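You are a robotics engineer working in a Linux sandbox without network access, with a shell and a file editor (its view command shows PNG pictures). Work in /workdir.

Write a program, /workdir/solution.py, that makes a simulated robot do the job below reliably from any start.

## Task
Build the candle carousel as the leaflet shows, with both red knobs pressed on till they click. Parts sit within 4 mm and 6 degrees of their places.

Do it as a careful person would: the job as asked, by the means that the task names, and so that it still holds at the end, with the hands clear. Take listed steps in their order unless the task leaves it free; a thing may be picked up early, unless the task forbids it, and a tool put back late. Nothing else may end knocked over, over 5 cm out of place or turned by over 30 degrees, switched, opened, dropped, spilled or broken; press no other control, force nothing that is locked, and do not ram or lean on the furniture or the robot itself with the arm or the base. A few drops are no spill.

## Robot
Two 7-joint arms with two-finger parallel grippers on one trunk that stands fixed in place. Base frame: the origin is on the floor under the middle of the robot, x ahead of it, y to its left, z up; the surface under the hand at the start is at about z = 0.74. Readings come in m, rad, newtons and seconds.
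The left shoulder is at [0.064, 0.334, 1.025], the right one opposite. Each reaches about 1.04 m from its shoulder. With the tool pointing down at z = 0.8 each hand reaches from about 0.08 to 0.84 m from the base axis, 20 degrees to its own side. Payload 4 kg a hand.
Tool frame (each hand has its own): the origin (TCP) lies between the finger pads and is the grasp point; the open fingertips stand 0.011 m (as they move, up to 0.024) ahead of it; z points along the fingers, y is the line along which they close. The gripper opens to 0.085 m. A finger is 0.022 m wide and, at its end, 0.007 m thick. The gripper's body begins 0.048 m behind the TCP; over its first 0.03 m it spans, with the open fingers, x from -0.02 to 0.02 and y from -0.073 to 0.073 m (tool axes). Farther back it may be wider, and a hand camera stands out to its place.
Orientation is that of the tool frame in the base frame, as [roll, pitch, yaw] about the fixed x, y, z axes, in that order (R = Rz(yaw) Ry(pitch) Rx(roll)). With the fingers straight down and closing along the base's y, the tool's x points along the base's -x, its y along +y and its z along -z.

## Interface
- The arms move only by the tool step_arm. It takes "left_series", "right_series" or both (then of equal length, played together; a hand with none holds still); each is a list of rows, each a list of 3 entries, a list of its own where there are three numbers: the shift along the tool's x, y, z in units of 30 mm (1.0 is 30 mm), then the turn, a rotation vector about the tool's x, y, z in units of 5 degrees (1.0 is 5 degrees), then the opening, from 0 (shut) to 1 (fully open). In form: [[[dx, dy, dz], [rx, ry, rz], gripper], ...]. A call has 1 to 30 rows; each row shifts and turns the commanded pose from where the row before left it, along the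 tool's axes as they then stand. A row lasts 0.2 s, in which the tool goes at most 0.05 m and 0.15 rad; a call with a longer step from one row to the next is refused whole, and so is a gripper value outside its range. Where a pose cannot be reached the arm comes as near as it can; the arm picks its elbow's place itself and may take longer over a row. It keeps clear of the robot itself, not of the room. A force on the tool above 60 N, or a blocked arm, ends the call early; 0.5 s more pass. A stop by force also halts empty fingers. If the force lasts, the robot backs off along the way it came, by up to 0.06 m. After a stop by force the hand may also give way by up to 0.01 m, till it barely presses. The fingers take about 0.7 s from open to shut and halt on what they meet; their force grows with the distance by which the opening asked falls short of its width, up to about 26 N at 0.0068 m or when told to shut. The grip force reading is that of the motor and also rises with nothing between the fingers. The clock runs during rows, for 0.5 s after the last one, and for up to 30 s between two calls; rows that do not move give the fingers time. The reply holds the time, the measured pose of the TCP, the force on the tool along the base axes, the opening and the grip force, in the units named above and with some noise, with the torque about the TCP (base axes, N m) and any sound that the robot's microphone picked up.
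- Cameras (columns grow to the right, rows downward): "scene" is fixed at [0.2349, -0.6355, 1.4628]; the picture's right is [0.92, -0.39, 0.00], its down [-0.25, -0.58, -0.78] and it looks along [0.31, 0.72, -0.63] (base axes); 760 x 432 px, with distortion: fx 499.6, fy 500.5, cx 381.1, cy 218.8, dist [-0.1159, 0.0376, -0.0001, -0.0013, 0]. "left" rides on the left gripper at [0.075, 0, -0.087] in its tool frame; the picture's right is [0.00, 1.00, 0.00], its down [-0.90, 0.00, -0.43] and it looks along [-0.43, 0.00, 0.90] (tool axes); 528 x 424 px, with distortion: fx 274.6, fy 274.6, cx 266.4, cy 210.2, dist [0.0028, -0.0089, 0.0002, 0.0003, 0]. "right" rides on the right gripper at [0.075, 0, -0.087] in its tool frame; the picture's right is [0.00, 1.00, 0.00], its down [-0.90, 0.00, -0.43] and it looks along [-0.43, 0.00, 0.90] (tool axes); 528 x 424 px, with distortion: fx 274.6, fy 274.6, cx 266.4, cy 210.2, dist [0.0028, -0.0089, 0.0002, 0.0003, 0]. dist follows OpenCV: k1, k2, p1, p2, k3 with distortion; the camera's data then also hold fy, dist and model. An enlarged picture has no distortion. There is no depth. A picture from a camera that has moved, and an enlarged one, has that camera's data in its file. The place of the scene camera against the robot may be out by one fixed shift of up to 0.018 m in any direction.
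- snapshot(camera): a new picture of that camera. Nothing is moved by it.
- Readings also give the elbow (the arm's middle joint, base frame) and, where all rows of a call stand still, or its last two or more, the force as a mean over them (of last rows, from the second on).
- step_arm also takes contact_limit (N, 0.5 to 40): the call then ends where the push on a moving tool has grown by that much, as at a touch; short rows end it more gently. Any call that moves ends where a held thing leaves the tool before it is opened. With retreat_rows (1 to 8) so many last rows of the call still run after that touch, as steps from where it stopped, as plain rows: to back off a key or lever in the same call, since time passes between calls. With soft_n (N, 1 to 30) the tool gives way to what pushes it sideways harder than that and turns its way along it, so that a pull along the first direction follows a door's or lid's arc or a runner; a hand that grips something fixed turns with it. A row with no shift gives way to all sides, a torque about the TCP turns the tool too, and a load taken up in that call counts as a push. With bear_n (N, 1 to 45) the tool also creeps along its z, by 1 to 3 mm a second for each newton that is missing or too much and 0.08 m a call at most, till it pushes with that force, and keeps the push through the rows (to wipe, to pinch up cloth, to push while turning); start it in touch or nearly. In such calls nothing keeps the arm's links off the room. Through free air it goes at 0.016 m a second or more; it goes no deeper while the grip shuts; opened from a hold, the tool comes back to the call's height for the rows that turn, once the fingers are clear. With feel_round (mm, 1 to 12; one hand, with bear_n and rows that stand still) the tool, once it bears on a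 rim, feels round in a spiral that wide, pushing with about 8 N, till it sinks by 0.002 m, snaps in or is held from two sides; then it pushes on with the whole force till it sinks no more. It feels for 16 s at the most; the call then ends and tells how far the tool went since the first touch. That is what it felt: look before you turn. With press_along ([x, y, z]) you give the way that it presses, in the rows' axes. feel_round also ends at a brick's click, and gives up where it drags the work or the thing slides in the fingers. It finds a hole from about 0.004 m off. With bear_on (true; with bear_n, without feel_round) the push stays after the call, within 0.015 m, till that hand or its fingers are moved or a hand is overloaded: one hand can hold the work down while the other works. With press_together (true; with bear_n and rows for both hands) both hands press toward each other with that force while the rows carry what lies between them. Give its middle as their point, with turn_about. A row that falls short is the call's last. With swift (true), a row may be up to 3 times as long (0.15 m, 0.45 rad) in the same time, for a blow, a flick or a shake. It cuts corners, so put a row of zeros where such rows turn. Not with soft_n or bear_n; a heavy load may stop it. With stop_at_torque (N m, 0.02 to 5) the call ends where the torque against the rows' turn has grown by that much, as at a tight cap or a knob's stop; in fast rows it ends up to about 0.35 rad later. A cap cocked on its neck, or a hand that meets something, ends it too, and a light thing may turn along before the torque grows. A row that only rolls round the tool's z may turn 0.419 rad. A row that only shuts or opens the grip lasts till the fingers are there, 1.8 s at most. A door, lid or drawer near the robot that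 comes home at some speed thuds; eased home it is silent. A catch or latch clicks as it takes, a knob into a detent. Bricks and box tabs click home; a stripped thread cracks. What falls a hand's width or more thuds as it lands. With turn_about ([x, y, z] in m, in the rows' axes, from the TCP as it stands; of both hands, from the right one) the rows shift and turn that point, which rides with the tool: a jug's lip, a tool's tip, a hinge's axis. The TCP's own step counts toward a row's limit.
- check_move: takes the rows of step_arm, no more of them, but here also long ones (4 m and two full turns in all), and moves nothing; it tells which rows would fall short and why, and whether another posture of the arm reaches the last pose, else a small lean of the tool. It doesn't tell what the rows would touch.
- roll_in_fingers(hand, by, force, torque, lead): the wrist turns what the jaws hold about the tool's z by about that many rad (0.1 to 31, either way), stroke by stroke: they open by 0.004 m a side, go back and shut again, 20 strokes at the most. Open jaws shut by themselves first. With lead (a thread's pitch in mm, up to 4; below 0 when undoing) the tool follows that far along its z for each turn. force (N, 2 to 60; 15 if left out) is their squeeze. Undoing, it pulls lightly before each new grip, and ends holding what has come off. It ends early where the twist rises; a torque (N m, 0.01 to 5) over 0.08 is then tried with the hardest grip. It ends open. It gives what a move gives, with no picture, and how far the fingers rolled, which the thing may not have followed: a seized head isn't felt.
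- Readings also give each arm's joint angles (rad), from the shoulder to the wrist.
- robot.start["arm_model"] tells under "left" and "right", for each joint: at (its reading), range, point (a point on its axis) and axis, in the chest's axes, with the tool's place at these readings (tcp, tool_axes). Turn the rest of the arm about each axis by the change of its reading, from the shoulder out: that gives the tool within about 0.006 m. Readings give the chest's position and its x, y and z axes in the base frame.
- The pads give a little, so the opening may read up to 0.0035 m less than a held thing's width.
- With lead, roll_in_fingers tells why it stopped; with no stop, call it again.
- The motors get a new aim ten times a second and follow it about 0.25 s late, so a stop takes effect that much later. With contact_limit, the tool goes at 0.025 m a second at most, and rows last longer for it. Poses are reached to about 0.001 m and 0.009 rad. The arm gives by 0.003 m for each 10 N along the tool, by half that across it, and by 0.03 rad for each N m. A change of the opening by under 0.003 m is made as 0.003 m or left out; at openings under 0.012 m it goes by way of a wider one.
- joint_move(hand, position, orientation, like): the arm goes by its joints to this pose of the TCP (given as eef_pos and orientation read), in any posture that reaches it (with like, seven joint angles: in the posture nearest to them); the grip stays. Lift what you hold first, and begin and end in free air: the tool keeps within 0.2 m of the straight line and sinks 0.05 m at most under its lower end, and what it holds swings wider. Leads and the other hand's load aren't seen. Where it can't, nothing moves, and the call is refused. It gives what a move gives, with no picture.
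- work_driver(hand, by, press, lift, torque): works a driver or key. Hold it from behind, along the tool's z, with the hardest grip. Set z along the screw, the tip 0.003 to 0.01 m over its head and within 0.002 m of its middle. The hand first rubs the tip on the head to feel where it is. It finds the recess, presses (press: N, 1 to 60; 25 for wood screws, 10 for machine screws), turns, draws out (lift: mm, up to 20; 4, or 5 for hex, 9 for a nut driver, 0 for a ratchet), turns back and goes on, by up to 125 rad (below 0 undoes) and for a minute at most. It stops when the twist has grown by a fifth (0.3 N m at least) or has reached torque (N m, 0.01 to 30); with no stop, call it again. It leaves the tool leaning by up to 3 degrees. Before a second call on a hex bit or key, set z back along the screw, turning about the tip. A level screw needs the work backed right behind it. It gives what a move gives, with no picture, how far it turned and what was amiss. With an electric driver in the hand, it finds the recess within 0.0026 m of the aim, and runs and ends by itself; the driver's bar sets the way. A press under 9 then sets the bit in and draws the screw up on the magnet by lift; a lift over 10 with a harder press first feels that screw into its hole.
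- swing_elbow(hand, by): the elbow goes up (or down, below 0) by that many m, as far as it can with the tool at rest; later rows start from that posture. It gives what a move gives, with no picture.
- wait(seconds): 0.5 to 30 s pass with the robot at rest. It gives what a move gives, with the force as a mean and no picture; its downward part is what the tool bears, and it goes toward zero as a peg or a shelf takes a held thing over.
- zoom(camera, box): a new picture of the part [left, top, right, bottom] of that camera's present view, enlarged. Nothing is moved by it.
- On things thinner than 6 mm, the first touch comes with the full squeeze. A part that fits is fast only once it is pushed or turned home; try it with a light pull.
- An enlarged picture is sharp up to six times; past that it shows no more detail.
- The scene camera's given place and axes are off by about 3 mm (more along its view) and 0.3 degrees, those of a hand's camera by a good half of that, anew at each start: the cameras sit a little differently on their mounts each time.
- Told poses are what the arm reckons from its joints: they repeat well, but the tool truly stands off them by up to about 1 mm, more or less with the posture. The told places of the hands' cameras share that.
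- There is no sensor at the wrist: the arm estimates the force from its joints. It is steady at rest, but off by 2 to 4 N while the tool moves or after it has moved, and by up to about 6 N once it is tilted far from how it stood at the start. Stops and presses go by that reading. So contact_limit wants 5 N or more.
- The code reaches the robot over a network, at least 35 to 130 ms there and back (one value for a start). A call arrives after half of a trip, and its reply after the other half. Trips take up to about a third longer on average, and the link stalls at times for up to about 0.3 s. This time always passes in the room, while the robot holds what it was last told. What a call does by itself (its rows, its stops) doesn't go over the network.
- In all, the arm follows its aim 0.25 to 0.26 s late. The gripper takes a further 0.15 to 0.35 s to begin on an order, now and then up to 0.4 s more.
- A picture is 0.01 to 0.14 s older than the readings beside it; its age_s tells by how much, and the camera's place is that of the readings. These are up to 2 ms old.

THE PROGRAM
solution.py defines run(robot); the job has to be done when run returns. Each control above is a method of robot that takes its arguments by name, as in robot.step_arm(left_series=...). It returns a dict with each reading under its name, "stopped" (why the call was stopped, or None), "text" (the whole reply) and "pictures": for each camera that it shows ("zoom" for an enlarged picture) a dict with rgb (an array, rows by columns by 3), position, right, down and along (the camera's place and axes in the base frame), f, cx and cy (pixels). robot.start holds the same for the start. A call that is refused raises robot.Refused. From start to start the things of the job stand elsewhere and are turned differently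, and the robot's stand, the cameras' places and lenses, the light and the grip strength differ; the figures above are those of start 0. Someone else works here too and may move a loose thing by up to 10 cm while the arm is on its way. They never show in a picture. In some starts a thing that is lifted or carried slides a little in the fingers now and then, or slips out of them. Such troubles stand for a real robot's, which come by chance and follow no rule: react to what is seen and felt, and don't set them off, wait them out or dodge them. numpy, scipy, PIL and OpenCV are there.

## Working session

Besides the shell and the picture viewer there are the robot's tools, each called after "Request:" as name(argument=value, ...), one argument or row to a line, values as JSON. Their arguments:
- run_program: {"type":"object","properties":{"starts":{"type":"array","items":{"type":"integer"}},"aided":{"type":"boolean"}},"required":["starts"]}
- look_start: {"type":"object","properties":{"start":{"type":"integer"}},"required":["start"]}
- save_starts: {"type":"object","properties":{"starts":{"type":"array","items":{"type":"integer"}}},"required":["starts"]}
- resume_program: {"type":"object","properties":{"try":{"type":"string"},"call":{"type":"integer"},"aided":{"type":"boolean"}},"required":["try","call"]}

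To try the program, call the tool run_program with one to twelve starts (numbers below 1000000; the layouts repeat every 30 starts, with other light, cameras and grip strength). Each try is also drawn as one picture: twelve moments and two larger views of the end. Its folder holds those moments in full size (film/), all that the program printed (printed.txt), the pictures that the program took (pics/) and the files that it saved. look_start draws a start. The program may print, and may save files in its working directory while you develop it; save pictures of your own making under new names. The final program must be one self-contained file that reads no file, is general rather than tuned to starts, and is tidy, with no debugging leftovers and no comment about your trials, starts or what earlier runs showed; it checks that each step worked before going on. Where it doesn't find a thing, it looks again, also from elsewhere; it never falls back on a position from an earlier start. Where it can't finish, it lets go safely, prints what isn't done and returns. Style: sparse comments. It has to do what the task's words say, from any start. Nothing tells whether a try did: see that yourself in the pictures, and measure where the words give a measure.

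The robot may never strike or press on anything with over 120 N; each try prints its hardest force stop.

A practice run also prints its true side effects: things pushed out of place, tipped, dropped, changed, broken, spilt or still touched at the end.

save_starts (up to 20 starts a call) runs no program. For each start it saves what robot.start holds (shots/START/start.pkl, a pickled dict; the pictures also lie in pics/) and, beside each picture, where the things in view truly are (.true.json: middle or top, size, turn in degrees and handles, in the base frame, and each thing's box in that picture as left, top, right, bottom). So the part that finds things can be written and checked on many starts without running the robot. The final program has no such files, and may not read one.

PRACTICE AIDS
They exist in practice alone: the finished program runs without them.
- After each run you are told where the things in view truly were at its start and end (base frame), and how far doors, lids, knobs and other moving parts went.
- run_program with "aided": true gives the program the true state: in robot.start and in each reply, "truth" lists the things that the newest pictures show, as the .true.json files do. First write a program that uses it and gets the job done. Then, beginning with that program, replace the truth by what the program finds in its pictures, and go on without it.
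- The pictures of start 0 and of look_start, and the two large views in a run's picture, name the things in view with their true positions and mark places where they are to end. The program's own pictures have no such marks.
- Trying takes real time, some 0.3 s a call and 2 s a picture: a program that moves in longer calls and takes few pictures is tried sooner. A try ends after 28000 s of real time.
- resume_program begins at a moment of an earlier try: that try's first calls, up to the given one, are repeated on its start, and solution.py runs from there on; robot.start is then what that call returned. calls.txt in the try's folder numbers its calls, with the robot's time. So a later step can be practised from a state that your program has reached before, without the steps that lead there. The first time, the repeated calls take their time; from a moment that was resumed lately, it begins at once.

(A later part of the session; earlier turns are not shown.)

```bash
cd /workdir && ./mk.sh && cat src/a_geom.py src/b_arm.py src/c_models.py
```

```text
"""Builds the candle carousel: turntable, figures, tealights, pillars, bridge, knobs, fan."""
import math
import re
from collections import namedtuple
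from contextlib import suppress
from functools import cached_property, lru_cache

import cv2
import numpy as np
from scipy.ndimage import uniform_filter
from scipy.optimize import least_squares
from scipy.spatial import cKDTree
from scipy.spatial.transform import Rotation
from scipy.special import expit

MM = 0.001
DEG = math.pi / 180
TABLE = 0.74
LEAFLETS_X, LEAFLETS_TOP = 0.775, 1.01
UP = np.array([0.0, 0.0, 1.0])


class Trouble(Exception):
    """A step did not work; it may be tried again."""


class Lost(Trouble):
    """Something is not where it was thought to be."""


# ---------------------------------------------------------------- geometry

def rot(v):
    return cv2.Rodrigues(np.asarray(v, float))[0]


def rotvec(R):
    return Rotation.from_matrix(R).as_rotvec()


def rot_y(a):
    c, s = math.cos(a), math.sin(a)
    return np.array([[c, 0, s], [0, 1, 0], [-s, 0, c]])


def rot_z(a):
    c, s = math.cos(a), math.sin(a)
    return np.array([[c, -s, 0], [s, c, 0], [0, 0, 1]])


def frame(p=(0, 0, 0), R=None):
    T = np.eye(4)
    T[:3, 3] = p
    if R is not None:
        T[:3, :3] = R
    return T


def inverse(T):
    return np.linalg.inv(T)


def apply(T, P):
    return np.asarray(P, float) @ T[:3, :3].T + T[:3, 3]


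def shifted(T, d):
    return frame(T[:3, 3] + d, T[:3, :3])


def turned(T, R, about):
    return frame(about + R @ (T[:3, 3] - about), R @ T[:3, :3])


def norm(v):
    return float(np.linalg.norm(v))


def unit(v):
    return v / np.maximum(np.linalg.norm(v, axis=-1, keepdims=True), 1e-12)


def wrap(a, period=2 * math.pi):
    return (a + period / 2) % period - period / 2


def heading(v):
    return math.atan2(v[1], v[0])


def level(a):
    return np.array([math.cos(a), math.sin(a), 0.0])


def angle(a, b):
    return math.acos(np.clip(unit(a) @ unit(b), -1, 1))


def swing(a, b):
    """The least rotation that takes direction a to b."""
    axis = np.cross(a, b)
    return rot(unit(axis if norm(axis) > 1e-9 else np.cross(a, [0.6, 0.8, 0.0])) * angle(a, b))


def pointing(azimuth, tilt):
    """Tool axes with the hand camera behind the fingers as seen along azimuth, fingers leaning that way by tilt."""
    return rot_z(azimuth) @ rot_y(-tilt) @ np.diag([-1.0, 1.0, -1.0])


def between(A, B, t):
    R = A[:3, :3] @ rot(rotvec(A[:3, :3].T @ B[:3, :3]) * t)
    return frame(A[:3, 3] + t * (B[:3, 3] - A[:3, 3]), R)


def gap(A, B):
    return norm(A[:3, 3] - B[:3, 3]), norm(rotvec(A[:3, :3].T @ B[:3, :3]))


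def path_through(poses, step, turn):
    out = []
    for A, B in zip(poses, poses[1:]):
        d, a = gap(A, B)
        n = max(1, math.ceil(max(d / step, a / turn)))
        out += [between(A, B, (i + 1) / n) for i in range(n)]
    return out


# ---------------------------------------------------------------- arms

UPPER_ARM, FOREARM, WRIST = 0.421, 0.314, 0.31
SIDE = {"left": 1, "right": -1}
JOINT_SIGNS = {"left": np.array([-1, 1, 1, 1, 1, 1, 1]), "right": np.array([1, 1, -1, 1, -1, 1, -1])}
JOINT_LOW = np.array([-2.5, -0.05, -3.05, 0.15, -2.5, 0.0, -3.05])
JOINT_HIGH = np.array([2.5, 2.2, 3.05, 2.53, 2.5, 2.04, 3.05])
FULL_OPENING = 0.085
CAMERA_MOUNT = frame([0.075, 0, -0.087], np.array([[0, -0.903, -0.43], [1, 0, 0], [0, -0.43, 0.903]]))


def fingertip(opening):
    return -0.033 + math.sqrt(0.057 ** 2 - (opening / 2 - 0.0063) ** 2)


@lru_cache(64)
def hand_boxes(opening):
    """Rows of (low corner, high corner) in the tool frame; the first six are the fingers."""
    w, t = opening / 2 / MM, fingertip(opening) / MM
    boxes = []
    for x, inner, outer, back, front in ((11, w, w + 7, t - 7, t), (11, w, w + 14, t - 39, t - 6),
                                         (18, w - 2, w + 31, -50, t - 39)):
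        boxes += [[-x, inner, back, x, outer, front], [-x, -outer, back, x, -inner, front]]
    boxes += [[-20, -73, -103, 20, 73, -48], [-39, -24, -330, 39, 24, -101], [-28, -39, -330, 28, 39, -101],
              [35, -15, -128, 100, 15, -83], [30, -52, -172, 80, 52, -137], [-58, -22, -123, -28, 22, -84]]
    return np.array(boxes).reshape(-1, 2, 3) * MM


def box_distance(boxes, P):
    """Signed distance of each point (columns) to each box (rows)."""
    d = np.maximum(boxes[:, None, 0] - P, P - boxes[:, None, 1])
    return np.sqrt((np.maximum(d, 0) ** 2).sum(-1)) + np.minimum(d.max(-1), 0)


def boxes_hide(boxes, P, eye):
    t = (boxes[:, :, None] - P) / (eye - P + 1e-12)
    near, far = t.min(1).max(-1), t.max(1).min(-1)
    return ((near < far) & (far > 0) & (near < 1)).any(0)


def box_corners(boxes):
    pick = np.array([[i, j, k] for i in (0, 1) for j in (0, 1) for k in (0, 1)])
    return boxes[:, pick, np.arange(3)].reshape(-1, 3)


class Arm:
    def __init__(self, robot, name):
        self.robot, self.name = robot, name
        self.shoulder = np.array([0.06, 0.33 * SIDE[name], 1.025])
        self.camera_error, self.offset = np.eye(4), np.zeros(3)
        self.opening = FULL_OPENING
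        self.held = self.hold = self.grip = self.table_colour = None
        self.clicked = False
        self.read(robot.start)
        self.commanded = self.pose

    def read(self, reply):
        name = self.name
        axes = Rotation.from_euler("xyz", reply[name + "_orientation"]).as_matrix()
        self.pose = frame(self.offset + reply[name + "_eef_pos"], axes)
        self.width = reply[name + "_width"]
        self.force = np.array(reply[name + "_force"], float)
        self.joints = np.array(reply[name + "_joint angles"], float)
        for sound in re.findall(r"snap|click|pop", " ".join(re.findall(r"heard:.*", reply["text"]))):
            self.clicked = sound != "pop"
        if self.held and (self.width < self.grip.width / 2 or "left the tool" in reply["text"]):
            self.held = None
        if self.held:
            self.held.pose = self.pose @ self.hold

    def adjust(self, offset):
        self.pose, self.commanded = (shifted(T, offset - self.offset) for T in (self.pose, self.commanded))
        self.offset = offset

    def posture(self, T):
        """Joint angles for a pose with the elbow up, or None where it is out of reach."""
        w = T[:3, 3] - WRIST * T[:3, 2] - self.shoulder
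        d = norm(w)
        if not 0.25 < d < UPPER_ARM + FOREARM:
            return None
        bend = math.acos((d * d - UPPER_ARM ** 2 - FOREARM ** 2) / (2 * UPPER_ARM * FOREARM))
        pitch = math.acos(w[2] / d) - math.acos((UPPER_ARM ** 2 - FOREARM ** 2 + d * d) / (2 * d * UPPER_ARM))
        M = (rot_z(heading(w)) @ rot_y(pitch + bend)).T @ T[:3, :3]
        wrist = [math.atan2(M[1, 2], M[0, 2]), math.acos(min(1, max(-1, M[2, 2]))), math.atan2(-M[2, 1], M[2, 0])]
        return np.array([heading(w), pitch, 0, bend] + wrist) * JOINT_SIGNS[self.name]

    def slack(self, T):
        """How far the joints stay from their limits at a pose (rad), and the wrist's roll there."""
        q = self.posture(T)
        if q is None:
            return -1.0, 0.0
        return float(min((q - JOINT_LOW).min(), (JOINT_HIGH - q).min())), float(q[6])

    def astray(self):
        """Whether the wrist has flipped, or the elbow has wandered from the posture that the plans reckon with."""
        q = self.posture(self.pose)
        return self.joints[5] < 0 or (q is not None and q[5] > 0.8 and abs(self.joints - q)[4:].max() > 0.5)

    def within_reach(self, T):
        """The pose, or the nearest one toward or away from the shoulder that the arm reaches easily."""
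        out = level(heading(T[:3, 3] - self.shoulder))
        tries = (shifted(T, side * d * out) for d in np.arange(0, 0.2, 0.015) for side in (-1, 1))
        return next((S for S in tries if self.slack(S)[0] > 0.12), T)

    def sweep(self, A, B):
        """Poses from A to B along which the wrist rolls evenly, so that it never meets its stop."""
        first, last = self.slack(A)[1], self.slack(B)[1]
        lean = rotvec(swing(A[:3, 2], B[:3, 2]))
        count = math.ceil(max(gap(A, B)[0] / 0.02, norm(lean) / 0.12, abs(last - first) / 0.12, 1))
        poses = []
        for t in np.arange(1, count) / count:
            T = frame(A[:3, 3] + t * (B[:3, 3] - A[:3, 3]), rot(lean * t) @ A[:3, :3])
            poses.append(self.rolled(T, first + t * (last - first) - self.slack(T)[1]))
        return poses + [B]

    def rolled(self, T, by):
        return T @ frame(R=rot_z(by * SIDE[self.name]))

    def rows(self, poses):
        """Rows for step_arm, in the steps of 0.1 mm and 1 mrad that the robot keeps, and the pose after each."""
        T, rows, reached = self.commanded, [], []
        for goal in poses:
            d = np.round(T[:3, :3].T @ (goal[:3, 3] - T[:3, 3]), 4)
            w = np.round(rotvec(T[:3, :3].T @ goal[:3, :3]), 3)
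            rows.append([(d / 0.03).tolist(), (w / (5 * DEG)).tolist(), self.opening / FULL_OPENING])
            T = T @ frame(d, rot(w))
            reached.append(T)
        return rows, reached

    def play(self, poses, free=True, **options):
        """Runs through the poses, a row each; returns why it was stopped, if it was."""
        for first in range(0, len(poses), 30):
            rows, reached = self.rows(poses[first:first + 30])
            try:
                reply = self.robot.step_arm(**{self.name + "_series": rows}, **options)
            except self.robot.Refused as refusal:
                raise Trouble(f"a move was refused: {refusal}")
            self.read(reply)
            self.commanded = reached[-1]
            if reply["stopped"] or (free and gap(self.commanded, self.pose)[0] > 0.02):
                self.commanded = self.pose
                if reply["stopped"]:
                    return reply["stopped"]
        if free:
            self.commanded = between(self.commanded, self.pose, 0.25)
        return None

    def glide(self, poses, step=0.04, turn=0.13, rest=1, **options):
        """Moves through the poses, easing in and out."""
        poses = [self.commanded] + list(poses)
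        lengths = [max(d / step, a / turn, 1e-6) for d, a in map(gap, poses, poses[1:])]
        marks = np.concatenate([[0], np.cumsum(lengths)])
        n = math.ceil(marks[-1]) + (2 if marks[-1] > 0.5 else 0)
        pace = np.minimum(1, np.minimum(np.arange(n) + 0.7, n - np.arange(n) - 0.3) / 2.5)
        path = []
        for s in np.cumsum(pace) / pace.sum() * marks[-1]:
            i = min(np.searchsorted(marks, s, "right") - 1, len(lengths) - 1)
            path.append(between(poses[i], poses[i + 1], (s - marks[i]) / lengths[i]))
        return self.play(path + [path[-1]] * rest, **options)

    def move(self, poses, **options):
        """Glides through free air."""
        load = self.held
        stopped = self.glide(poses, **options)
        if load and not self.held:
            raise Lost(f"the {load.shape.name} has slipped out of the fingers")
        if stopped:
            raise Lost(f"the {self.name} hand was stopped: {stopped}")

    def creep(self, T, limit, step=0.002):
        """Moves slowly to a pose; returns whether something was in the way."""
        path = path_through([self.commanded, T], step, 0.03)
        return self.play(path, free=False, contact_limit=limit) is not None

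    def press(self, most=42, travel=4 * MM):
        """Pushes straight down, harder and harder, till there is a click or the hand has sunk by travel."""
        start, aim, unloaded = self.pose, self.commanded, self.force[2]
        for _ in range(24):
            drift = (self.pose - start)[:3, 3]
            if self.clicked or self.force[2] - unloaded > most or drift[2] < -travel:
                break
            T = shifted(self.commanded, -0.6 * drift * [1, 1, 0] - 2 * MM * UP)
            T[:3, :3] = rot(0.6 * rotvec(start[:3, :3] @ self.pose[:3, :3].T)) @ T[:3, :3]
            if self.play([between(self.commanded, T, 0.5), T], free=False):
                break
        self.play(path_through([self.commanded, shifted(aim, (self.pose - start)[2, 3] * UP)], 3 * MM, 1), free=False)

    def jaws(self, opening):
        self.opening = min(opening, FULL_OPENING)
        for _ in range(3):
            if not self.play([self.commanded], free=False):
                break

    def raise_elbow(self):
        self.read(self.robot.swing_elbow(hand=self.name, by=0.3))
        self.commanded = self.pose

    def take_posture(self, T):
        orientation = Rotation.from_matrix(T[:3, :3]).as_euler("xyz")
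        with suppress(self.robot.Refused):
            self.read(self.robot.joint_move(hand=self.name, position=(T[:3, 3] - self.offset).tolist(),
                                            orientation=orientation.tolist(), like=self.posture(T).tolist()))
            self.commanded = self.pose

    def viewpoint(self, target, distance, azimuth, tilt):
        """The tool pose that centres a point in the hand camera."""
        R = pointing(azimuth, tilt)
        return frame(target - R @ apply(CAMERA_MOUNT, [0, 0, distance]), R)

    def tile(self, low, high):
        """An enlarged picture of a part of the view, given in shares of its width and height."""
        size = np.array(self.robot.start["pictures"][self.name]["rgb"].shape[1::-1])
        box = [int(round(v)) for v in (*(low * size), *(high * size))]
        return View(self.robot.zoom(camera=self.name, box=box)["pictures"]["zoom"], self)

    def picture(self, points):
        """An enlarged picture that takes in the points."""
        lens = self.robot.start["pictures"][self.name]
        P = apply(inverse(self.pose @ CAMERA_MOUNT), points)
        uv = lens["f"] * P[:, :2] / np.maximum(P[:, 2:], 0.02) + [lens["cx"], lens["cy"]]
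        uv = np.clip(uv / lens["rgb"].shape[1::-1], 0, 1)
        half = max(np.ptp(uv, axis=0).max(), 1 / 6) / 2
        middle = np.clip((uv.min(0) + uv.max(0)) / 2, half, 1 - half)
        return self.tile(middle - half, middle + half)


# ---------------------------------------------------------------- shapes of the parts

RED, GREEN, WOOD, WHITE, DARK, ANY, BARE = range(7)


class Shape:
    """A part as turned pieces and prisms, in mm about the middle of its underside."""

    def __init__(self, name, middle):
        self.name, self.middle = name, middle * MM
        self.bands = np.zeros((0, 6))
        self.solids = []
        self.edges = np.zeros((0, 14))
        self.skin = np.zeros((0, 7))

    @property
    def colours(self):
        return [colour for colour in range(ANY) if colour in self.skin[:, 6]]

    @cached_property
    def colour(self):
        return max(self.colours, key=self.skin[:, 6].tolist().count)

    def add_edges(self, P, tangent, before, after, convex, sharp, keep=None):
        rows = np.column_stack(np.broadcast_arrays(*P.T, *np.transpose(tangent), *np.transpose(before),
                                                   *np.transpose(after), convex, sharp))
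        self.edges = np.vstack([self.edges, rows if keep is None else rows[keep(P / MM)]])

    def add_skin(self, P, normal, colour):
        self.skin = np.vstack([self.skin, np.column_stack(np.broadcast_arrays(*P.T, *np.transpose(normal), colour))])

    @staticmethod
    def spokes(radius, spacing):
        n = max(8, int(2 * math.pi * radius / spacing))
        a = np.arange(n) * 2 * math.pi / n
        return np.column_stack([np.cos(a), np.sin(a), 0 * a])

    def turn(self, profile, at=(0, 0), keep=None, spacing=4 * MM):
        """profile: (radius, height, colour of the band that follows) from below, round the outside, to the top."""
        centre = np.array([*at, 0]) * MM
        rz = np.array([p[:2] for p in profile]) * MM
        step = np.diff(rz, axis=0)
        normals = unit(step[:, ::-1] * [1, -1])
        colours = []
        for i, (a, b, n) in enumerate(zip(rz, rz[1:], normals)):
            colours.append(profile[i][2] if len(profile[i]) > 2 else colours[-1])
            self.bands = np.vstack([self.bands, [*centre[:2], *a, *b]])
            count = math.ceil(norm(b - a) / spacing)
            for r, z in a + np.outer((np.arange(count) + 0.5) / count, b - a):
                out = self.spokes(r, spacing)
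                self.add_skin(centre + r * out + z * UP, n[0] * out + n[1] * UP, colours[-1])
            if i and a[0] > 0:
                m, out = normals[i - 1], self.spokes(a[0], min(2 * MM + a[0] / 50, a[0] / 6))
                sharp = m @ n < math.cos(40 * DEG) or colours[-1] != colours[-2]
                self.add_edges(centre + a[0] * out + a[1] * UP, np.cross(UP, out), m[0] * out + m[1] * UP,
                               n[0] * out + n[1] * UP, m[0] * n[1] - m[1] * n[0] > 0, sharp, keep)
        return self

    def hole(self, x, y, z, radius, facing=1):
        out = self.spokes(radius, radius / 7)
        P = (np.array([x, y, z]) + radius * out) * MM
        self.add_edges(P, np.cross(UP, out), facing * UP, facing * UP, False, True)
        return self

    def plate(self, corners, thickness, colour, place=np.eye(4), keep=None):
        """A convex plate; its corners run anticlockwise in the x-y plane of place."""
        corners = apply(place, np.column_stack([corners, np.zeros(len(corners))]) * MM)
        up, thickness = place[:3, 2], thickness * MM
        runs = np.roll(corners, -1, axis=0) - corners
        sides = unit(np.cross(runs, up))
        limits = (sides * corners).sum(1)
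        self.solids.append((np.vstack([sides, up, -up]), np.append(limits, [up @ corners[0] + thickness, -up @ corners[0]])))
        grid = apply(place, np.mgrid[-120:121:5, -120:121:5, 0:1].reshape(3, -1).T * MM)
        for face, lift in ((-up, 0), (up, thickness)):
            self.add_skin(grid[(grid @ sides.T < limits - MM).all(1)] + lift * up, face, colour)
            for corner, run, side in zip(corners, runs, sides):
                count = math.ceil(norm(run) / (2 * MM))
                P = corner + lift * up + np.outer((np.arange(count) + 0.5) / count, run)
                self.add_edges(P, unit(run), face, side, True, True, keep)
                self.add_skin(P[::2], side, ANY)
        return self

    def outline(self, eye):
        """Points and directions of the edges that face an eye, and the points lifted off the surface."""
        P, tangent, before, after = (self.edges[:, i:i + 3] for i in (0, 3, 6, 9))
        a, b = ((eye - P) * before).sum(1) > 0, ((eye - P) * after).sum(1) > 0
        shown = np.where(a & b, self.edges[:, 13], (a != b) * self.edges[:, 12]) > 0
        found = [(P[shown], tangent[shown], unit(before + after + 0.01 * unit(eye - P))[shown])]
        for x, y, r0, z0, r1, z1 in self.bands:
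            length, rho = math.hypot(r1 - r0, z1 - z0), math.hypot(eye[0] - x, eye[1] - y)
            nr, nz = (z1 - z0) / length, (r0 - r1) / length
            offset = nr * r0 + nz * (z0 - eye[2])
            if nr > 0 and abs(offset) < nr * rho:
                count = math.ceil(length / (1.5 * MM))
                t = (np.arange(count)[:, None] + 0.5) / count
                for side in (-1, 1):
                    out = level(heading(eye - [x, y, 0]) + side * math.acos(offset / (nr * rho)))
                    start, run = np.array([x, y, z0]) + r0 * out, (r1 - r0) * out + (z1 - z0) * UP
                    found.append((start + t * run, np.tile(run / length, (count, 1)), np.tile(nr * out + nz * UP, (count, 1))))
        P, tangent, normal = map(np.vstack, zip(*found))
        return P, tangent, P + 0.3 * MM * normal

    def hides(self, P, eye):
        """Which points the shape hides from an eye."""
        x, y, r0, z0, r1, z1 = self.bands.T[:, :, None]
        rise = np.where(abs(z1 - z0) < 1e-6, 1e-5, z1 - z0)
        d, slope = eye - P, (r1 - r0) / rise
        px, py, r = P[:, 0] - x, P[:, 1] - y, r0 + slope * (P[:, 2] - z0)
        a = d[:, 0] ** 2 + d[:, 1] ** 2 - (slope * d[:, 2]) ** 2
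        b = px * d[:, 0] + py * d[:, 1] - r * slope * d[:, 2]
        with np.errstate(invalid="ignore", divide="ignore"):
            root = np.sqrt(b * b - a * (px * px + py * py - r * r))
            t = (np.array([root, -root]) - b) / a
            along = (P[:, 2] + t * d[:, 2] - z0) / rise
            hidden = ((t > 0) & (t < 1) & (along >= 0) & (along <= 1)).any((0, 1))
            for normals, limits in self.solids:
                speed = d @ normals.T
                t = (limits - P @ normals.T) / speed
                hidden |= np.where(speed < 0, t, 0).max(1, initial=0) < np.where(speed > 0, t, 1).min(1, initial=1)
        return hidden


class Thing:
    def __init__(self, shape, pose):
        self.shape, self.pose = shape, pose

    def moved(self, D):
        return Thing(self.shape, D @ self.pose)

    def upended(self, about):
        return Thing(self.shape, self.pose @ turned(np.eye(4), rot_y(math.pi), about))

    def at(self, height):
        return apply(self.pose, height * UP)

    @property
    def middle(self):
        return self.at(self.shape.middle)

    @property
    def points(self):
        return apply(self.pose, self.shape.skin[:, :3])

    def hides(self, P, eye):
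        T = inverse(self.pose)
        return self.shape.hides(apply(T, P), apply(T, eye))


def rectangle(length, width):
    return np.array([[-1, -1], [1, -1], [1, 1], [-1, 1]]) * [length / 2, width / 2]


def arc(radius, middle, first, last, count):
    return [(math.sqrt(radius ** 2 - (z - middle) ** 2), z) for z in np.linspace(first, last, count)]


BASE_TOP, POST_X, RING_X, RING_Y = 0.020, 0.075, 0.052, -0.062
DISC_TOP, POCKET_Y, POCKET_DEPTH = 0.028, 0.030, 0.0065
SHOULDER, SPINDLE_TOP, SOCKET, NOSE = 0.133, 0.184, 0.013, 0.040
BRIDGE_TOP, BLOCK_TOP, HUB_DEPTH = 0.010, 0.022, 0.017

BASE = Shape("base", 20).turn([(0, 0, WOOD), (104, 0), (106, 2), (106, 20), (0, 20)], spacing=6 * MM)
BASE.hole(0, 0, 20, 3.15).hole(0, 0, 20, 8)
TURNTABLE = Shape("turntable", 28).turn([(0, 0, ANY), (2, 0), (3, 2), (3, 13), (11, 13), (11, 18, WOOD), (48, 18), (48, 28),
                                     (3, 28), (3, 180), (0.8, 184), (0, 184)])
BRIDGE = Shape("bridge", 8).plate(rectangle(150, 22), 10, WOOD, keep=lambda P: abs(abs(P[:, 0]) - 40) < 28)
BRIDGE.turn([(0, 0, WOOD), (16, 0), (16, 10), (0, 10)], keep=lambda P: abs(P[:, 1]) > 11).hole(0, 0, 10, 3.5)
for _side in (-1, 1):
    BASE.turn([(22.7, 20, ANY), (22.7, 26), (21.1, 26), (19.4, 23.5), (19.4, 20)], at=(52 * _side, -62)).hole(75 * _side, 0, 20, 5.15)
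    TURNTABLE.hole(0, 30 * _side, 28, 10.5)
    BRIDGE.turn([(0, 0, WOOD), (13, 0), (13, 10), (0, 10)], at=(75 * _side, 0),
                keep=lambda P: (abs(P[:, 1]) > 11) | (abs(P[:, 0]) > 75)).hole(75 * _side, 0, 10, 4.3)
_FOOT = [(0, 0, ANY), (9, 0), (10, 1)]
TREE = Shape("tree", 22).turn(_FOOT + [(10, 9, GREEN), (14.5, 9), (8, 27), (12, 27), (5.5, 43), (8.5, 43), (0.5, 62), (0, 62)],
                          spacing=3 * MM)
SNOWMAN = Shape("snowman", 19).turn(
    _FOOT + [(10, 9), (9, 9, WHITE)] + arc(13.5, 19, 11.5, 27.5, 7) + [(7.8, 30, RED), (9, 30), (9, 33), (7.6, 33, WHITE)]
    + arc(9.7, 39, 35, 43.5, 5) + [(7, 45.5, DARK), (10.5, 45.5), (10.5, 47), (7, 47), (7, 58), (0, 58)], spacing=3 * MM)
TEALIGHT = Shape("tealight", 16).turn([(0, 0, ANY), (17.7, 0), (18.4, 0.9), (18.8, 16, WHITE), (0, 16)])
PILLAR = Shape("pillar", 73).turn([(0, 0, WOOD), (3.5, 0), (5, 2), (5, 13), (9.5, 13), (9.5, 25), (6.5, 29), (9, 35), (6.6, 41),
                               (8, 58), (8, 90), (6.6, 105), (9, 111), (6.5, 117), (9.5, 121), (9.5, 133), (4, 133),
                               (4, 150), (2.4, 153), (0, 153)])
KNOB = Shape("knob", 11).turn([(0, 0, RED), (8.4, 0), (10.2, 2.5), (10.9, 6), (10.9, 13), (10.1, 16), (8.1, 19), (4.7, 21.2), (0, 22.2)],
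                          spacing=2.5 * MM).hole(0, 0, 0, 5.3, facing=-1)
FAN = Shape("fan", 42).turn([(0, 0, ANY), (14.9, 0), (14.9, 30, WOOD), (8.9, 32, RED), (8.9, 46), (6, 50), (0, 50)], spacing=3 * MM)
for _blade in range(8):
    FAN.plate([(12, -4.1), (76, -19.6), (83, -13.8), (85, 0), (83, 13.8), (76, 19.6), (12, 4.1)], 2, WOOD,
              frame(24.5 * MM * UP, rot_z(_blade * math.pi / 4) @ rot([25.5 * DEG, 0, 0])) @ frame(-2 * MM * UP),
              keep=lambda P: np.hypot(P[:, 0], P[:, 1]) > 17)
BLOCK = Shape("block", 22).plate(rectangle(230, 60), 22, WOOD)
```

```bash
cd /workdir && cat src/d_vision.py src/e_find.py
```

```text
# ---------------------------------------------------------------- measuring in pictures

UNITS = np.array([MM, MM, MM, DEG, DEG, DEG])


class View:
    def __init__(self, picture, arm):
        self.arm, self.tool = arm, arm.pose
        self.rgb = picture["rgb"]
        self.f, self.centre = picture["f"], np.array([picture["cx"], picture["cy"]])
        axes = Rotation.from_matrix(np.column_stack([picture[k] for k in ("right", "down", "along")])).as_matrix()
        self.told = frame(picture["position"], axes)
        self.hand = hand_boxes(arm.width)[:7] + np.array([[-1.5], [1.5]]) * MM

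    @property
    def camera(self):
        return shifted(self.told @ self.arm.camera_error, self.arm.offset)

    def project(self, P):
        """Pixels of points, and the size of a pixel there."""
        Q = apply(inverse(self.camera), P)
        size = np.maximum(Q[..., 2], 0.01) / self.f
        return Q[..., :2] / size[..., None] + self.centre, size

    @property
    def ground(self):
        """For each pixel, the point at the table's height that it looks at."""
        uv = (np.dstack(np.meshgrid(*map(np.arange, self.rgb.shape[1::-1]))) - self.centre) / self.f
        eye, rays = self.camera[:3, 3], uv @ self.camera[:3, :2].T + self.camera[:3, 2]
        return eye + rays * (TABLE - eye[2]) / rays[..., 2:]

    def sees(self, P, things=()):
        """Which points are in the picture and hidden neither by the hand nor by the things."""
        uv, eye = self.project(P)[0], self.camera[:3, 3]
        seen = ((uv > 2) & (uv < np.array(self.rgb.shape[1::-1]) - 3)).all(1)
        tool = inverse(self.tool)
        seen[seen] = ~boxes_hide(self.hand, apply(tool, P[seen]), apply(tool, eye))
        for thing in things:
            if seen.any():
                seen[seen] = ~thing.hides(P[seen], eye)
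        return seen

    def edges_of(self, things, others):
        """Visible edge points of things and their normals in the picture."""
        found = []
        for thing in things:
            P, tangent, lifted = thing.shape.outline(apply(inverse(thing.pose), self.camera[:3, 3]))
            found.append([apply(thing.pose, Q) for Q in (P, P + 1e-4 * tangent, lifted)])
        P, ahead, lifted = map(np.vstack, zip(*found))
        seen = self.sees(lifted, [*things, *others])
        run = self.project(ahead[seen])[0] - self.project(P[seen])[0]
        return P[seen], unit(run[:, ::-1] * [1, -1])

    def pixels(self, P):
        uv = np.rint(self.project(P)[0]).astype(int)
        return uv[..., 1].clip(0, self.rgb.shape[0] - 1), uv[..., 0].clip(0, self.rgb.shape[1] - 1)

    def sample(self, picture, P):
        return picture[self.pixels(P)].astype(np.float32)

    @cached_property
    def logs(self):
        """Logarithms of red to green, of green, and of blue to green."""
        logs = np.log(cv2.GaussianBlur(self.rgb.astype(np.float32), (0, 0), 0.7) + 8)
        return (logs - logs[..., 1:2] * np.float32([1, 0, 1])).astype(np.float16)

    @cached_property
    def colours(self):
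        """How much each pixel is of each colour, judged against the table near it."""
        tones = self.logs - self.arm.table_colour
        table = expit((0.12 - abs(tones[..., 0]) - abs(tones[..., 2])) / 0.02) * (abs(tones[..., 1]) < 0.5)
        coarse = cv2.resize(np.dstack([tones * table[..., None], table]), None, fx=0.125, fy=0.125, interpolation=cv2.INTER_AREA)
        near = cv2.resize(cv2.GaussianBlur(coarse, (0, 0), self.f / 70), self.rgb.shape[1::-1])
        r, light, b = np.moveaxis(tones - near[..., :3] / (near[..., 3:] + 0.03), -1, 0)
        warmth = r - b
        pale = expit((self.rgb.max(-1) - np.float32(222)) / 6) * expit((light + warmth - 0.2) / 0.04) * expit((0.3 - r - b) / 0.05)
        wood = expit((warmth - 0.27) / 0.04) * expit((-b - 0.1) / 0.03) * expit((r - 0.03) / 0.04) * expit((0.5 - r - b) / 0.08)
        plain = expit((0.4 - warmth) / 0.04) * expit((r + 0.1) / 0.03)
        maps = {RED: expit((r + b - 0.35) / 0.08),
                GREEN: expit((-r - 0.12) / 0.04) * expit((-b - 0.15) / 0.05),
                WOOD: np.maximum(wood, 0.8 * pale),
                WHITE: plain * expit((light + 1.5 * warmth - 0.17) / 0.05) * expit((light + 0.25) / 0.1),
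                DARK: plain * expit((warmth - 0.04) / 0.025) * expit((-light - 0.2) / 0.1),
                ANY: 0 * r,
                BARE: table}
        return np.dstack([maps[colour] for colour in sorted(maps)]).astype(np.float16)

    @cached_property
    def clear(self):
        """Which pixels lie inside the picture and off the hand."""
        mask = np.zeros(self.rgb.shape[:2], np.uint8)
        mask[1:-1, 1:-1] = 1
        for corners in box_corners(self.hand).reshape(-1, 8, 3):
            uv = np.rint(self.project(apply(self.tool, corners))[0]).clip(-9999, 9999)
            cv2.fillConvexPoly(mask, cv2.convexHull(uv.astype(np.int32)), 0)
        return mask

    def blurred(self, gamma, blur):
        return cv2.GaussianBlur(cv2.LUT(self.rgb, np.linspace(0, 1, 256, dtype=np.float32) ** gamma), (0, 0), blur)

    @lru_cache(24)
    def tones(self, blur):
        return self.blurred(2.2, blur)

    @lru_cache(64)
    def grain(self, blur):
        """The direction of the edge at each pixel as the cosine and sine of twice its angle, shorter where it is faint."""
        smooth = self.blurred(0.5, blur)
        du, dv = (cv2.Sobel(smooth, -1, k, 1 - k, scale=blur / 3) for k in (1, 0))
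        uu, uv, vv = (np.einsum("ijk,ijk->ij", a, b) for a, b in ((du, du), (du, dv), (dv, dv)))
        return (np.dstack([uu - vv, 2 * uv]) * (self.clear / (uu + vv + 0.08 ** 2))[..., None]).astype(np.float16)

    def contrast(self, uv, normal, offsets, blur):
        """Strength of an edge, 0 to 1, and its raw slope, at offsets across each point."""
        blur = round(blur, 1)
        step = max(1.0, blur)
        tangent = normal[:, ::-1] * [1, -1]
        at = uv[:, None] + offsets[:, None] * normal[:, None]

        def tone(shift):
            grid = (at + shift[:, None]).astype(np.float32)
            return cv2.remap(self.tones(blur), grid, None, cv2.INTER_LINEAR, borderMode=cv2.BORDER_REPLICATE)
        a, b = (sum(tone(step * (side * normal + k * tangent)) for k in (-1.5, 0, 1.5)) / 3 for side in (-1, 1))
        contrast = (((a + 0.004) ** 0.22 - (b + 0.004) ** 0.22) ** 2).sum(-1)
        return contrast / (contrast + 0.05 ** 2), np.linalg.norm(a - b, axis=-1)

    def match(self, P, normal, spread):
        """For each edge point the offset (m) to the likeliest edge within about spread, and its strength."""
        uv, size = self.project(P)
        window = max(spread / np.median(size), 1.0)
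        blur = float(np.clip(window / 4, 0.7, 2.0))
        step = max(0.5, window / 8)
        offsets = np.arange(-math.ceil(2.5 * window / step), math.ceil(2.5 * window / step) + 1) * step
        strength, slope = self.contrast(uv, normal, offsets, blur)
        left, mid, right = slope[:, :-2], slope[:, 1:-1], slope[:, 2:]
        merit = strength[:, 1:-1] * ((mid >= left) & (mid > right))
        best = (merit * np.exp(-0.5 * (offsets[1:-1] / window) ** 2)).argmax(1)
        left, mid, right, merit = (a[np.arange(len(P)), best] for a in (left, mid, right, merit))
        fraction = np.clip(0.5 * (left - right) / np.minimum(left - 2 * mid + right, -1e-6), -0.5, 0.5)
        return (offsets[best + 1] + fraction * step) * size, merit


def motion(F, twist):
    """The motion that shifts and turns the frame F along and about its own axes."""
    return F @ frame(twist[:3], rot(twist[3:])) @ inverse(F)


def guess(things, views, give, F, others):
    """The motion, among many within about give, that lays a group's outline best on the edges in the views."""
    give, random = np.array(give) * UNITS, np.random.default_rng(0)
    outlines = []
    for view in views:
        P, normal = view.edges_of(things, others)
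        if len(P) >= 8:
            pick = random.permutation(len(P))[:100]
            x, y = normal[pick].T
            outlines.append((view, apply(inverse(F), P[pick]), np.column_stack([x * x - y * y, 2 * x * y]), np.median(view.project(P)[1])))
    twists = np.zeros((1, 6))
    for scale in (1, 0.4, 0.16, 0.07) if outlines else ():
        twists = np.vstack([twists, np.resize(twists, (480, 6)) + scale * give * random.normal(size=(480, 6))])
        turns = Rotation.from_rotvec(twists[:, 3:]).as_matrix()
        merit = -0.008 * ((twists / give) ** 2).sum(1)
        for view, P, bearing, pixel in outlines:
            moved = apply(F, P @ turns.transpose(0, 2, 1) + twists[:, None, :3])
            blur = 2 ** (round(2 * math.log2(np.clip(0.25 * scale * give[:3].max() / pixel, 0.7, 8))) / 2)
            along = (view.sample(view.grain(blur), moved) * bearing).sum(-1)
            merit += np.maximum(along, 0).sum(1) / sum(len(outline[1]) for outline in outlines)
        twists = twists[np.argsort(-merit)[:12]]
    return motion(F, twists[0])


def fit(things, views, give, F=None, others=(), spread=2 * MM):
    """Fits a rigid group to the edges in the views. give: how far (mm, degrees) it may be off along and about F's axes.

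    Returns the motion that brings it there and the share of its outline that the pictures bear out."""
    F = things[0].pose if F is None else F
    give = np.array(give) * UNITS
    twist, support = np.zeros(6), 0.0
    for spread in np.geomspace(spread, 0.2 * MM, 8):
        A, b = np.diag(give ** -2.0), -twist / give ** 2
        borne, total = 0.0, 0
        group = [thing.moved(motion(F, twist)) for thing in things]
        for view in views:
            P, normal = view.edges_of(group, others)
            if len(P) < 8:
                continue
            offset, merit = view.match(P, normal, spread)
            size = view.project(P)[1]
            pixel, camera = float(np.median(size)), view.camera
            N = normal @ camera[:3, :2].T
            N = N - camera[:3, 2] * ((N * (P - camera[:3, 3])).sum(1) / (size * view.f))[:, None]
            J = np.hstack([N @ F[:3, :3], np.cross(P - F[:3, 3] - F[:3, :3] @ twist[:3], N) @ F[:3, :3]])
            weight = merit / (1 + (offset / max(spread, pixel)) ** 2)
            weight *= min(1, 40 / len(P)) / (max(0.15 * MM, 0.5 * pixel) ** 2 + (spread / 3) ** 2)
            A, b = A + J.T @ (J * weight[:, None]), b + J.T @ (weight * offset)
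            borne += ((merit > 0.25) & (abs(offset) < max(0.45 * MM, 1.2 * pixel))).sum()
            total += len(P)
        twist, support = twist + np.linalg.solve(A, b), (borne + 3) / (total + 6)
    return motion(F, twist), support


def align(things, views, give, F, others=()):
    """Like fit, but from farther off."""
    D = guess(things, views, give, F, others)
    for spread in (2 * MM, MM):
        step, support = fit([thing.moved(D) for thing in things], views, give, F, others, spread)
        D = step @ D
    return D, support


def calibrate(arm, views, base):
    """Finds from views of the base how the camera sits on its mount and how far the arm misjudges its place."""
    marks = np.array([level(a) * 0.09 + BASE_TOP * UP for a in np.arange(4) * math.pi / 2])
    seen = []
    for view in views:
        D, support = align([base], [view], (6, 6, 4, 1, 1, 3), frame(base.middle))
        if support > 0.75:
            seen.append((view.told, apply(inverse(view.camera) @ D @ base.pose, marks)))
    if len(seen) < 4:
        raise Trouble("the base is not seen well enough to check the camera")

    flat = frame([*base.pose[:2, 3], TABLE], rot_z(heading(base.pose[:3, 0])))

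    def unpack(x):
        return frame(x[:3] * MM, rot(x[3:6] * MM)), flat @ frame(x[6:9] * MM, rot(x[9:] * MM))

    def residual(x):
        error, T = unpack(x)
        misses = [(apply(told @ error, P) - apply(T, marks)).ravel() / (0.6 * MM) for told, P in seen]
        return np.concatenate(misses + [x[:3] / 1.5, x[3:6] / 3, x[8:11] / [1.0, 2, 2]])
    result = least_squares(residual, np.zeros(12), loss="soft_l1")
    if np.sqrt(np.mean(result.fun ** 2)) > 1.5:
        raise Trouble("the views of the base do not agree")
    arm.camera_error, T = unpack(result.x)
    arm.adjust(flat[:3, 3] - T[:3, 3])
    return frame(flat[:3, 3], rot_z(heading(T[:3, 0])))


# ---------------------------------------------------------------- finding the parts

ROUND = (TREE, SNOWMAN, TEALIGHT, PILLAR, KNOB)
FLAT, SEATED = (5, 5, 0.001, 0.001, 0.001, 3), (0.7, 0.7, 0.7, 0.3, 0.3, 2)
LEANING, ASKEW = (5, 5, 4, 2, 2, 5), (3, 3, 3, 7, 7, 5)
FALLEN, TUMBLED = (5, 5, 1.5, 4, 4, 6), (4, 4, 4, 8, 8, 8)
LYING = {TURNTABLE: 107, TREE: 103, SNOWMAN: 90, TEALIGHT: 90, PILLAR: 90, KNOB: 90}
BLOCK_HOLES = {TURNTABLE: (-0.06, 0.06), PILLAR: (-0.09, -0.03, 0.03, 0.09)}
SURE, WICK = 0.27, 0.1
SURE_FROM_AFAR = {SNOWMAN: 0.35, TEALIGHT: 0.4, BLOCK: 0.36}


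def resting(shape, lean, azimuth):
    """A pose of the shape over the origin in which it touches the table."""
    R = rot_z(azimuth) @ rot_y(lean)
    return frame((TABLE - (shape.edges[:, :3] @ R[2]).min()) * UP, R)


def surest(*findings):
    return max(findings, key=lambda finding: finding[1])


def rests(shape):
    """The poses in which a shape may be laid out."""
    def ring(lean, count, span=360):
        return [resting(shape, lean * DEG, a * DEG) for a in np.arange(count) * span / count]
    if shape in (BRIDGE, BLOCK):
        return ring(0, 30, 180)
    if shape is TURNTABLE:
        return ring(0, 1) + ring(21, 8) + [frame((TABLE - 0.02) * UP)]
    return ring(0, 8, 45) if shape is FAN else ring(0, 1)


def unclaimed(view, things):
    """Which pixels show none of the things. Those that others can lie on claim only the pixels of their own hue."""
    free, hue = np.ones(view.rgb.shape[:2], bool), np.float32(view.logs[..., 0])
    for thing in things:
        uv, size = view.project(thing.points)
        shown = ((uv > -20) & (uv < np.array(free.shape[::-1]) + 20)).all(1)
        mask = np.zeros(free.shape, np.uint8)
        for centre, radius in zip(np.rint(uv[shown]).astype(int).tolist(), np.ceil(3.5 * MM / size[shown]).tolist()):
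            cv2.circle(mask, centre, int(radius), 1, -1)
        if thing.shape in (BASE, BLOCK, TURNTABLE) and mask.any():
            mask &= abs(hue - np.median(hue[mask > 0])) < 0.17
        free &= mask == 0
    return free


def outline_score(things, views, others, spread):
    scores = [np.zeros(1)]
    for view in views:
        P, normal = view.edges_of(things, others)
        if len(P):
            offset, merit = view.match(P, normal, spread)
            scores.append(merit * np.exp(-0.5 * (offset / spread) ** 2))
    return np.concatenate(scores).mean()


def best_spin(things, views, others, period, step):
    """The turn about the first thing's axis that lays the group's holes and outline best on those in the views."""
    tries = [motion(things[0].pose, a * np.eye(6)[5]) for a in np.arange(0, period, step)]
    return max(tries, key=lambda D: outline_score([thing.moved(D) for thing in things], views, others, 2 * MM))


def with_spindle(turntable, views):
    """The turntable leant about its disc till its spindle lies on a thin rod in the views."""
    def rod_score(root, top):
        P = root[..., None, :] + (top - root)[:, None] * np.linspace(0.15, 0.97, 16)[:, None]
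        total, count = 0, 8
        for view in views:
            side = 6 * MM * unit(np.cross((top - root)[:, None], view.camera[:3, 3] - P))
            left, middle, right = (view.sample(view.logs, P + k * side) for k in (-1, 0, 1))
            contrast = np.minimum(*(abs(middle - flank).sum(-1) for flank in (left, right)))
            shown = view.sample(view.clear, P)
            total, count = total + (shown * contrast / (contrast + 0.3)).sum(1), count + shown.sum(1)
        return total / count

    root, axis, length = turntable.at(DISC_TOP), turntable.pose[:3, 2], SPINDLE_TOP - DISC_TOP
    square = np.mgrid[-1:1:65j, -1:1:65j, 0:1].reshape(3, -1).T
    tops = root + length * unit(UP + 0.65 * square) @ swing(UP, UP if axis[2] > 0.5 else axis).T
    top = tops[rod_score(root, tops).argmax()]
    R = swing(axis, top - root)
    return Thing(TURNTABLE, turned(turntable.pose, R, root))


def with_nose(snowman, view, others):
    """The snowman turned till its nose, which points along its -y, lies on the warmest spot round it in a view from above."""
    spins = np.arange(0, 360, 2) * DEG
    P = apply(snowman.pose, [[r * MM * level(a - math.pi / 2) + NOSE * UP for r in (11, 11.5, 12, 12.5)] for a in spins])
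    warmth = view.sample(view.logs, P).mean(1) @ [1, 0, -1]
    glow = (warmth - np.maximum(np.roll(warmth, 8), np.roll(warmth, -8))) * view.sees(P[:, -1], others)
    if glow.max() < 0.12:
        raise Trouble("the snowman's nose is not seen")
    off = wrap(spins - spins[glow.argmax()])
    spin = spins[glow.argmax()] + np.average(off, weights=np.maximum(glow - glow.max() / 3, 0) * (abs(off) < 16 * DEG))
    return Thing(SNOWMAN, snowman.pose @ frame(R=rot_z(spin)))


def unspun(found, before):
    """A fitted thing without the spin that a round outline cannot show."""
    if found.shape in ROUND:
        R = before.pose[:3, :3]
        return Thing(found.shape, frame(found.pose[:3, 3], swing(R[:, 2], found.pose[:3, 2]) @ R))
    return found


def settle(thing, views, others, give=None):
    """Fits a loose thing, leaving it the freedom that its way of resting allows."""
    upright = thing.pose[2, 2] > 0.9999 and thing.shape is not TURNTABLE
    give = give or (FLAT if upright else LEANING if thing.pose[2, 2] > 0.7 else FALLEN)
    D, support = align([thing], views, give, frame(thing.middle), others)
    return unspun(thing.moved(D), thing), support


def recheck(thing, views, others, give=None, enough=0.65):
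    """Fits a thing as it should rest, or askew where that is clearly better."""
    found, support = settle(thing, views, others, give)
    if support < enough and thing.pose[2, 3] > TABLE + 3 * MM:
        askew, more = settle(thing, views, others, ASKEW)
        if more > support + 0.06:
            return askew, more
    return found, support


def with_lean(knob, views, others):
    """The knob, which looks much alike from all sides, turned till its silhouettes and its dark hole match the views."""
    middle = settle(knob, views, others, TUMBLED)[0].middle
    turns = np.array([np.eye(3)] + [rot_z(a * DEG) @ rot_y(lean * DEG)
                                    for lean in range(55, 181, 5) for a in range(0, 360, 5)])
    radius, height = KNOB.bands[:, 2], KNOB.bands[:, 3] - KNOB.middle
    spokes, steps, misfit = Shape.spokes(6, 1), np.arange(0, 18, 0.1) * MM, np.zeros(len(turns))
    for view in views:
        sight = unit(middle - view.camera[:3, 3])
        out = spokes @ swing(UP, sight).T
        red = view.sample(view.colours[..., RED], middle + out[:, None] * steps[:, None])
        rim = out * steps[np.cumsum(red - 0.5, axis=1).argmax(1), None]
        seen = view.sees(middle + 1.1 * rim, others)
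        if seen.mean() > 0.7:
            along = (turns[:, :, 2] @ out[seen].T)[..., None]
            expected = (radius * np.sqrt(np.maximum(1 - along ** 2, 0)) + height * along).max(-1)
            excess, shifts = (rim[seen] @ out[seen].T).max(0) - expected, spokes[seen] + UP
            misfit += np.minimum(abs(excess - excess @ shifts @ np.linalg.pinv(shifts)), MM).mean(1)
            hole, skin = (view.sample(view.rgb[..., 0], P) for P in (middle - KNOB.middle * turns[..., 2], middle + 0.8 * rim))
            misfit += 0.3 * MM * (turns[..., 2] @ sight > 0.7) * (hole / (np.median(skin) + 1) - 0.6)
    R = turns[misfit.argmin()]
    give = (3, 3, 3, 2, 2, 2) if misfit.argmin() else (3, 3, 3, 0.001, 0.001, 3)
    return settle(Thing(KNOB, frame(middle - KNOB.middle * R[:, 2], R)), views, others, give)[0]


def with_wick(tealight, views, others):
    """The tealight, whose tin looks much like its wax, turned over if the views put the wick on its other face."""
    patch, height, vote = np.mgrid[-4:4:33j, -4:4:33j, 0:1].reshape(3, -1).T * MM, TEALIGHT.middle * UP, 0.0
    for view in views:
        facing = tealight.pose[:3, 2] @ unit(view.camera[:3, 3] - tealight.middle)
        P = apply(tealight.pose, patch + (facing > 0) * height)
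        if abs(facing) > 0.25 and view.sees(P, others).all():
            light = view.sample(view.logs[..., 1], P)
            vote += facing * np.sign(np.median(light) - light.min() - WICK)
    return tealight if vote >= 0 else settle(tealight.upended(height / 2), views, others)[0]


def apart(a, b):
    return norm(a.middle - b.middle)


def coincides(thing, others):
    return any(other.shape is thing.shape and apart(thing, other) < 0.012 for other in others)


def oriented(thing, views, others):
    """A thing found by its colour, turned the way that its finer features show."""
    if thing.shape is TURNTABLE:
        thing = with_spindle(thing, views)
        return thing.moved(best_spin([thing], views, others, math.pi, 12 * DEG))
    if thing.shape is BASE:
        thing = settle(thing, views, others)[0]
        return thing.moved(best_spin([thing], views, others, 2 * math.pi, 5 * DEG))
    if thing.shape is BRIDGE and thing.pose[2, 2] < 0:
        return thing.upended(BRIDGE_TOP / 2 * UP)
    return thing


class Search:
    """Looks for a shape on the table, which lies between two corners, among other things whose places are known."""

    def __init__(self, shape, views, others, corners, ruled_out):
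        self.shape, self.views, self.others, self.corners, self.ruled_out = shape, views, others, corners, ruled_out
        self.free = [unclaimed(view, others) for view in views]

    def on_table(self, P, inset=0.0):
        return ((P[..., :2] - inset > self.corners[0]) & (P[..., :2] + inset < self.corners[1])).all(-1)

    def likeness(self, poses):
        """For each pose, how well the colours on and around the shape agree with the views."""
        shape = self.shape
        skin = shape.skin[np.random.default_rng(0).permutation(len(shape.skin))[:260]]
        turns, colour = poses[:, :3, :3].transpose(0, 2, 1), skin[:, 6].astype(int)
        sums = np.zeros((2, 2, len(poses)))
        for view, free in zip(self.views, self.free):
            near = (view.sample(view.clear, poses[:, :3] @ [0, 0, shape.middle, 1]) > 0) | (len(poses) == 1)
            P, N = skin[:, :3] @ turns[near] + poses[near, None, :3, 3], skin[:, 3:6] @ turns[near]
            facing = (N * unit(view.camera[:3, 3] - P)).sum(-1)
            for side, Q, weight in ((0, P, (colour != ANY) * np.maximum(facing - 0.2, 0)),
                                    (1, P + 5 * MM * N, 1.0 * (abs(facing) < 0.45))):
                use = weight.any(0)
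                v, u = view.pixels(Q[:, use])
                value = 1 - view.colours[v, u, shape.colour] if side else view.colours[v, u, colour[use]]
                weight = weight[:, use] * view.clear[v, u]
                value = np.where(free[v, u], value, 0.5 * value + 0.35 * side)
                sums[side][:, near] += [(weight * value).sum(1), weight.sum(1)]
        on, around = (sums[:, 0] + [[0], [1]]) / (sums[:, 1] + 2)
        return on * (0.6 + 0.4 * around)

    def votes(self, colours, P, masks, doubt):
        """For each point, the share of the views in which it shows one of the colours within the mask."""
        tinted = sum(view.sample(view.clear * mask * np.float32(view.colours[..., colours]).max(-1), P)
                     for view, mask in zip(self.views, masks))
        return tinted / (sum(view.sample(view.clear, P) for view in self.views) + doubt)

    def likeliest(self, candidates, give=None):
        """Fits the best of the (score, pose) candidates; returns the surest of them and how sure it is (0 to 1)."""
        best, tried = (None, 0.0), []
        for score, T in sorted(candidates, key=lambda candidate: -candidate[0]):
            thing = Thing(self.shape, T)
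            if score < max(best[1], SURE) or (best[1] > 0.6 and not give) or len(tried) == 12:
                break
            if not any(apart(thing, other) < 0.015 and angle(T[:3, 2], other.pose[:3, 2]) < 0.2 for other in tried):
                tried.append(thing)
                found, support = settle(oriented(thing, self.views, self.others), self.views, self.others, give)
                sure = support * self.likeness(found.pose[None])[0] * self.on_table(found.middle)
                if sure > best[1] and not coincides(found, self.others + self.ruled_out):
                    best = found, sure
        return best

    def grid(self, step, centre, reach):
        low, high = np.maximum(self.corners[0] + 0.015, centre[:2] - reach), np.minimum(self.corners[1], centre[:2] + reach)
        return np.mgrid[low[0]:high[0]:step, low[1]:high[1]:step, 0:1].T[0]

    def laid_out(self, centre=UP, reach=math.inf):
        """The likeliest place of the shape as it is laid out, and how sure that is."""
        shape, seeds = self.shape, {}
        grid = self.grid(7 * MM if shape in (BASE, BLOCK) else 4 * MM, centre, reach).reshape(-1, 3)
        candidates = [(1.0, frame(apply(block.pose, [x, 0, BLOCK_TOP - SOCKET])))
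                      for block in self.others if block.shape is BLOCK for x in BLOCK_HOLES.get(shape, ())]
        for T in rests(shape):
            core = apply(T, shape.middle * UP)
            height = round(core[2], 3)
            if height not in seeds:
                seeds[height] = grid[self.votes(shape.colours, grid + height * UP, self.free, 0.3) > 0.3]
            poses = np.tile(T, (len(seeds[height]), 1, 1))
            poses[:, :2, 3] += (seeds[height] - core)[:, :2]
            scores = self.likeness(poses)
            for _ in range(min(10, len(poses))):
                T = poses[scores.argmax()]
                candidates.append((scores.max(), T))
                scores[np.linalg.norm(poses[:, :3, 3] - T[:3, 3], axis=1) < 0.015] = 0
        return self.likeliest(candidates)

    def tumble(self, seeds, weight):
        """Scores and poses, turned any way, in which the shape covers some of the seeds and matches the colours."""
        shape, random = self.shape, np.random.default_rng(0)
        skin = random.choice(shape.skin[shape.skin[:, 6] == shape.colour, :3], 1500)
        turns = Rotation.from_quat(random.normal(size=(1500, 4)))
        middles = random.choice(seeds, 1500, p=weight / weight.sum()) + turns.apply(shape.middle * UP - skin)
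        for scale in (1, 0.7, 0.5, 0.35, 0.25, 0.15, 0.1):
            poses = np.tile(np.eye(4), (len(middles), 1, 1))
            poses[:, :3, :3], poses[:, :3, 3] = turns.as_matrix(), middles - turns.apply(shape.middle * UP)
            sunk = TABLE - poses[:, 2, 3] - (poses[:, 2, :3] @ shape.edges[::7, :3].T).min(1)
            scores = self.likeness(poses) * expit((6 * MM - sunk) / (2 * MM))
            order = np.argsort(-scores)
            # The best pose of each direction is kept, so that a good one is not crowded out by its mirror image.
            best = order[np.sort(np.unique((poses[order, :3, 2] * 1.3).round(), axis=0, return_index=True)[1])[:12]]
            parents, spread = np.tile(best, 40), scale * (np.arange(40 * len(best)) >= len(best))[:, None]
            middles = middles[parents] + 9 * MM * spread * random.normal(size=(len(parents), 3))
            turns = Rotation.from_rotvec(20 * DEG * spread * random.normal(size=(len(parents), 3))) * turns[parents]
        return list(zip(scores[best], poses[best]))

    def fallen(self, centre, reach, rounds):
        """The likeliest place of the shape if it may have fallen any way, also onto other things, and how sure that is."""
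        seeds = self.grid(6 * MM, centre, reach)[:, :, None] + np.outer(TABLE + np.arange(6, 180, 6) * MM, UP)
        nearest = cKDTree(np.vstack([other.points for other in self.others])).query(seeds, distance_upper_bound=0.025)[0]
        propped = (nearest < 1) | (seeds[..., 2] < TABLE + 0.035)
        masks = [free & self.on_table(view.ground, 0.012) for view, free in zip(self.views, self.free)]
        weight = propped * self.votes([self.shape.colour], seeds, masks, 1.0) ** 3 + 1e-9
        for thing in (other for other in self.ruled_out if other.shape is self.shape):
            weight[np.linalg.norm(seeds - thing.middle, axis=-1) < 0.03] = 1e-9
        best = None, 0.0
        for _ in range(rounds):
            spot = seeds.reshape(-1, 3)[uniform_filter(weight, 3).argmax()]
            near = np.linalg.norm(seeds - spot, axis=-1) < 0.02 + self.shape.middle
            best = surest(best, self.likeliest(self.tumble(seeds[near], weight[near])[:6], TUMBLED))
            weight[near] = 1e-9
            if best[1] > 0.5:
                break
        return best

    def anyhow(self, lead=None):
        """The likeliest place of the shape in any pose, all over the table or close to a lead."""
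        near = (lead.middle, 0.06) if lead else (UP, math.inf)
        laid, tumbled = self.laid_out(*near), self.fallen(*near, 2 if lead else 4)
        for thing in filter(None, (lead, tumbled[0])):
            either_way = [(1.0, thing.pose), (1.0, thing.upended(self.shape.middle * UP).pose)]
            tumbled = surest(tumbled, self.likeliest(either_way, TUMBLED))
        return tumbled if tumbled[1] > laid[1] + 0.05 else laid
```

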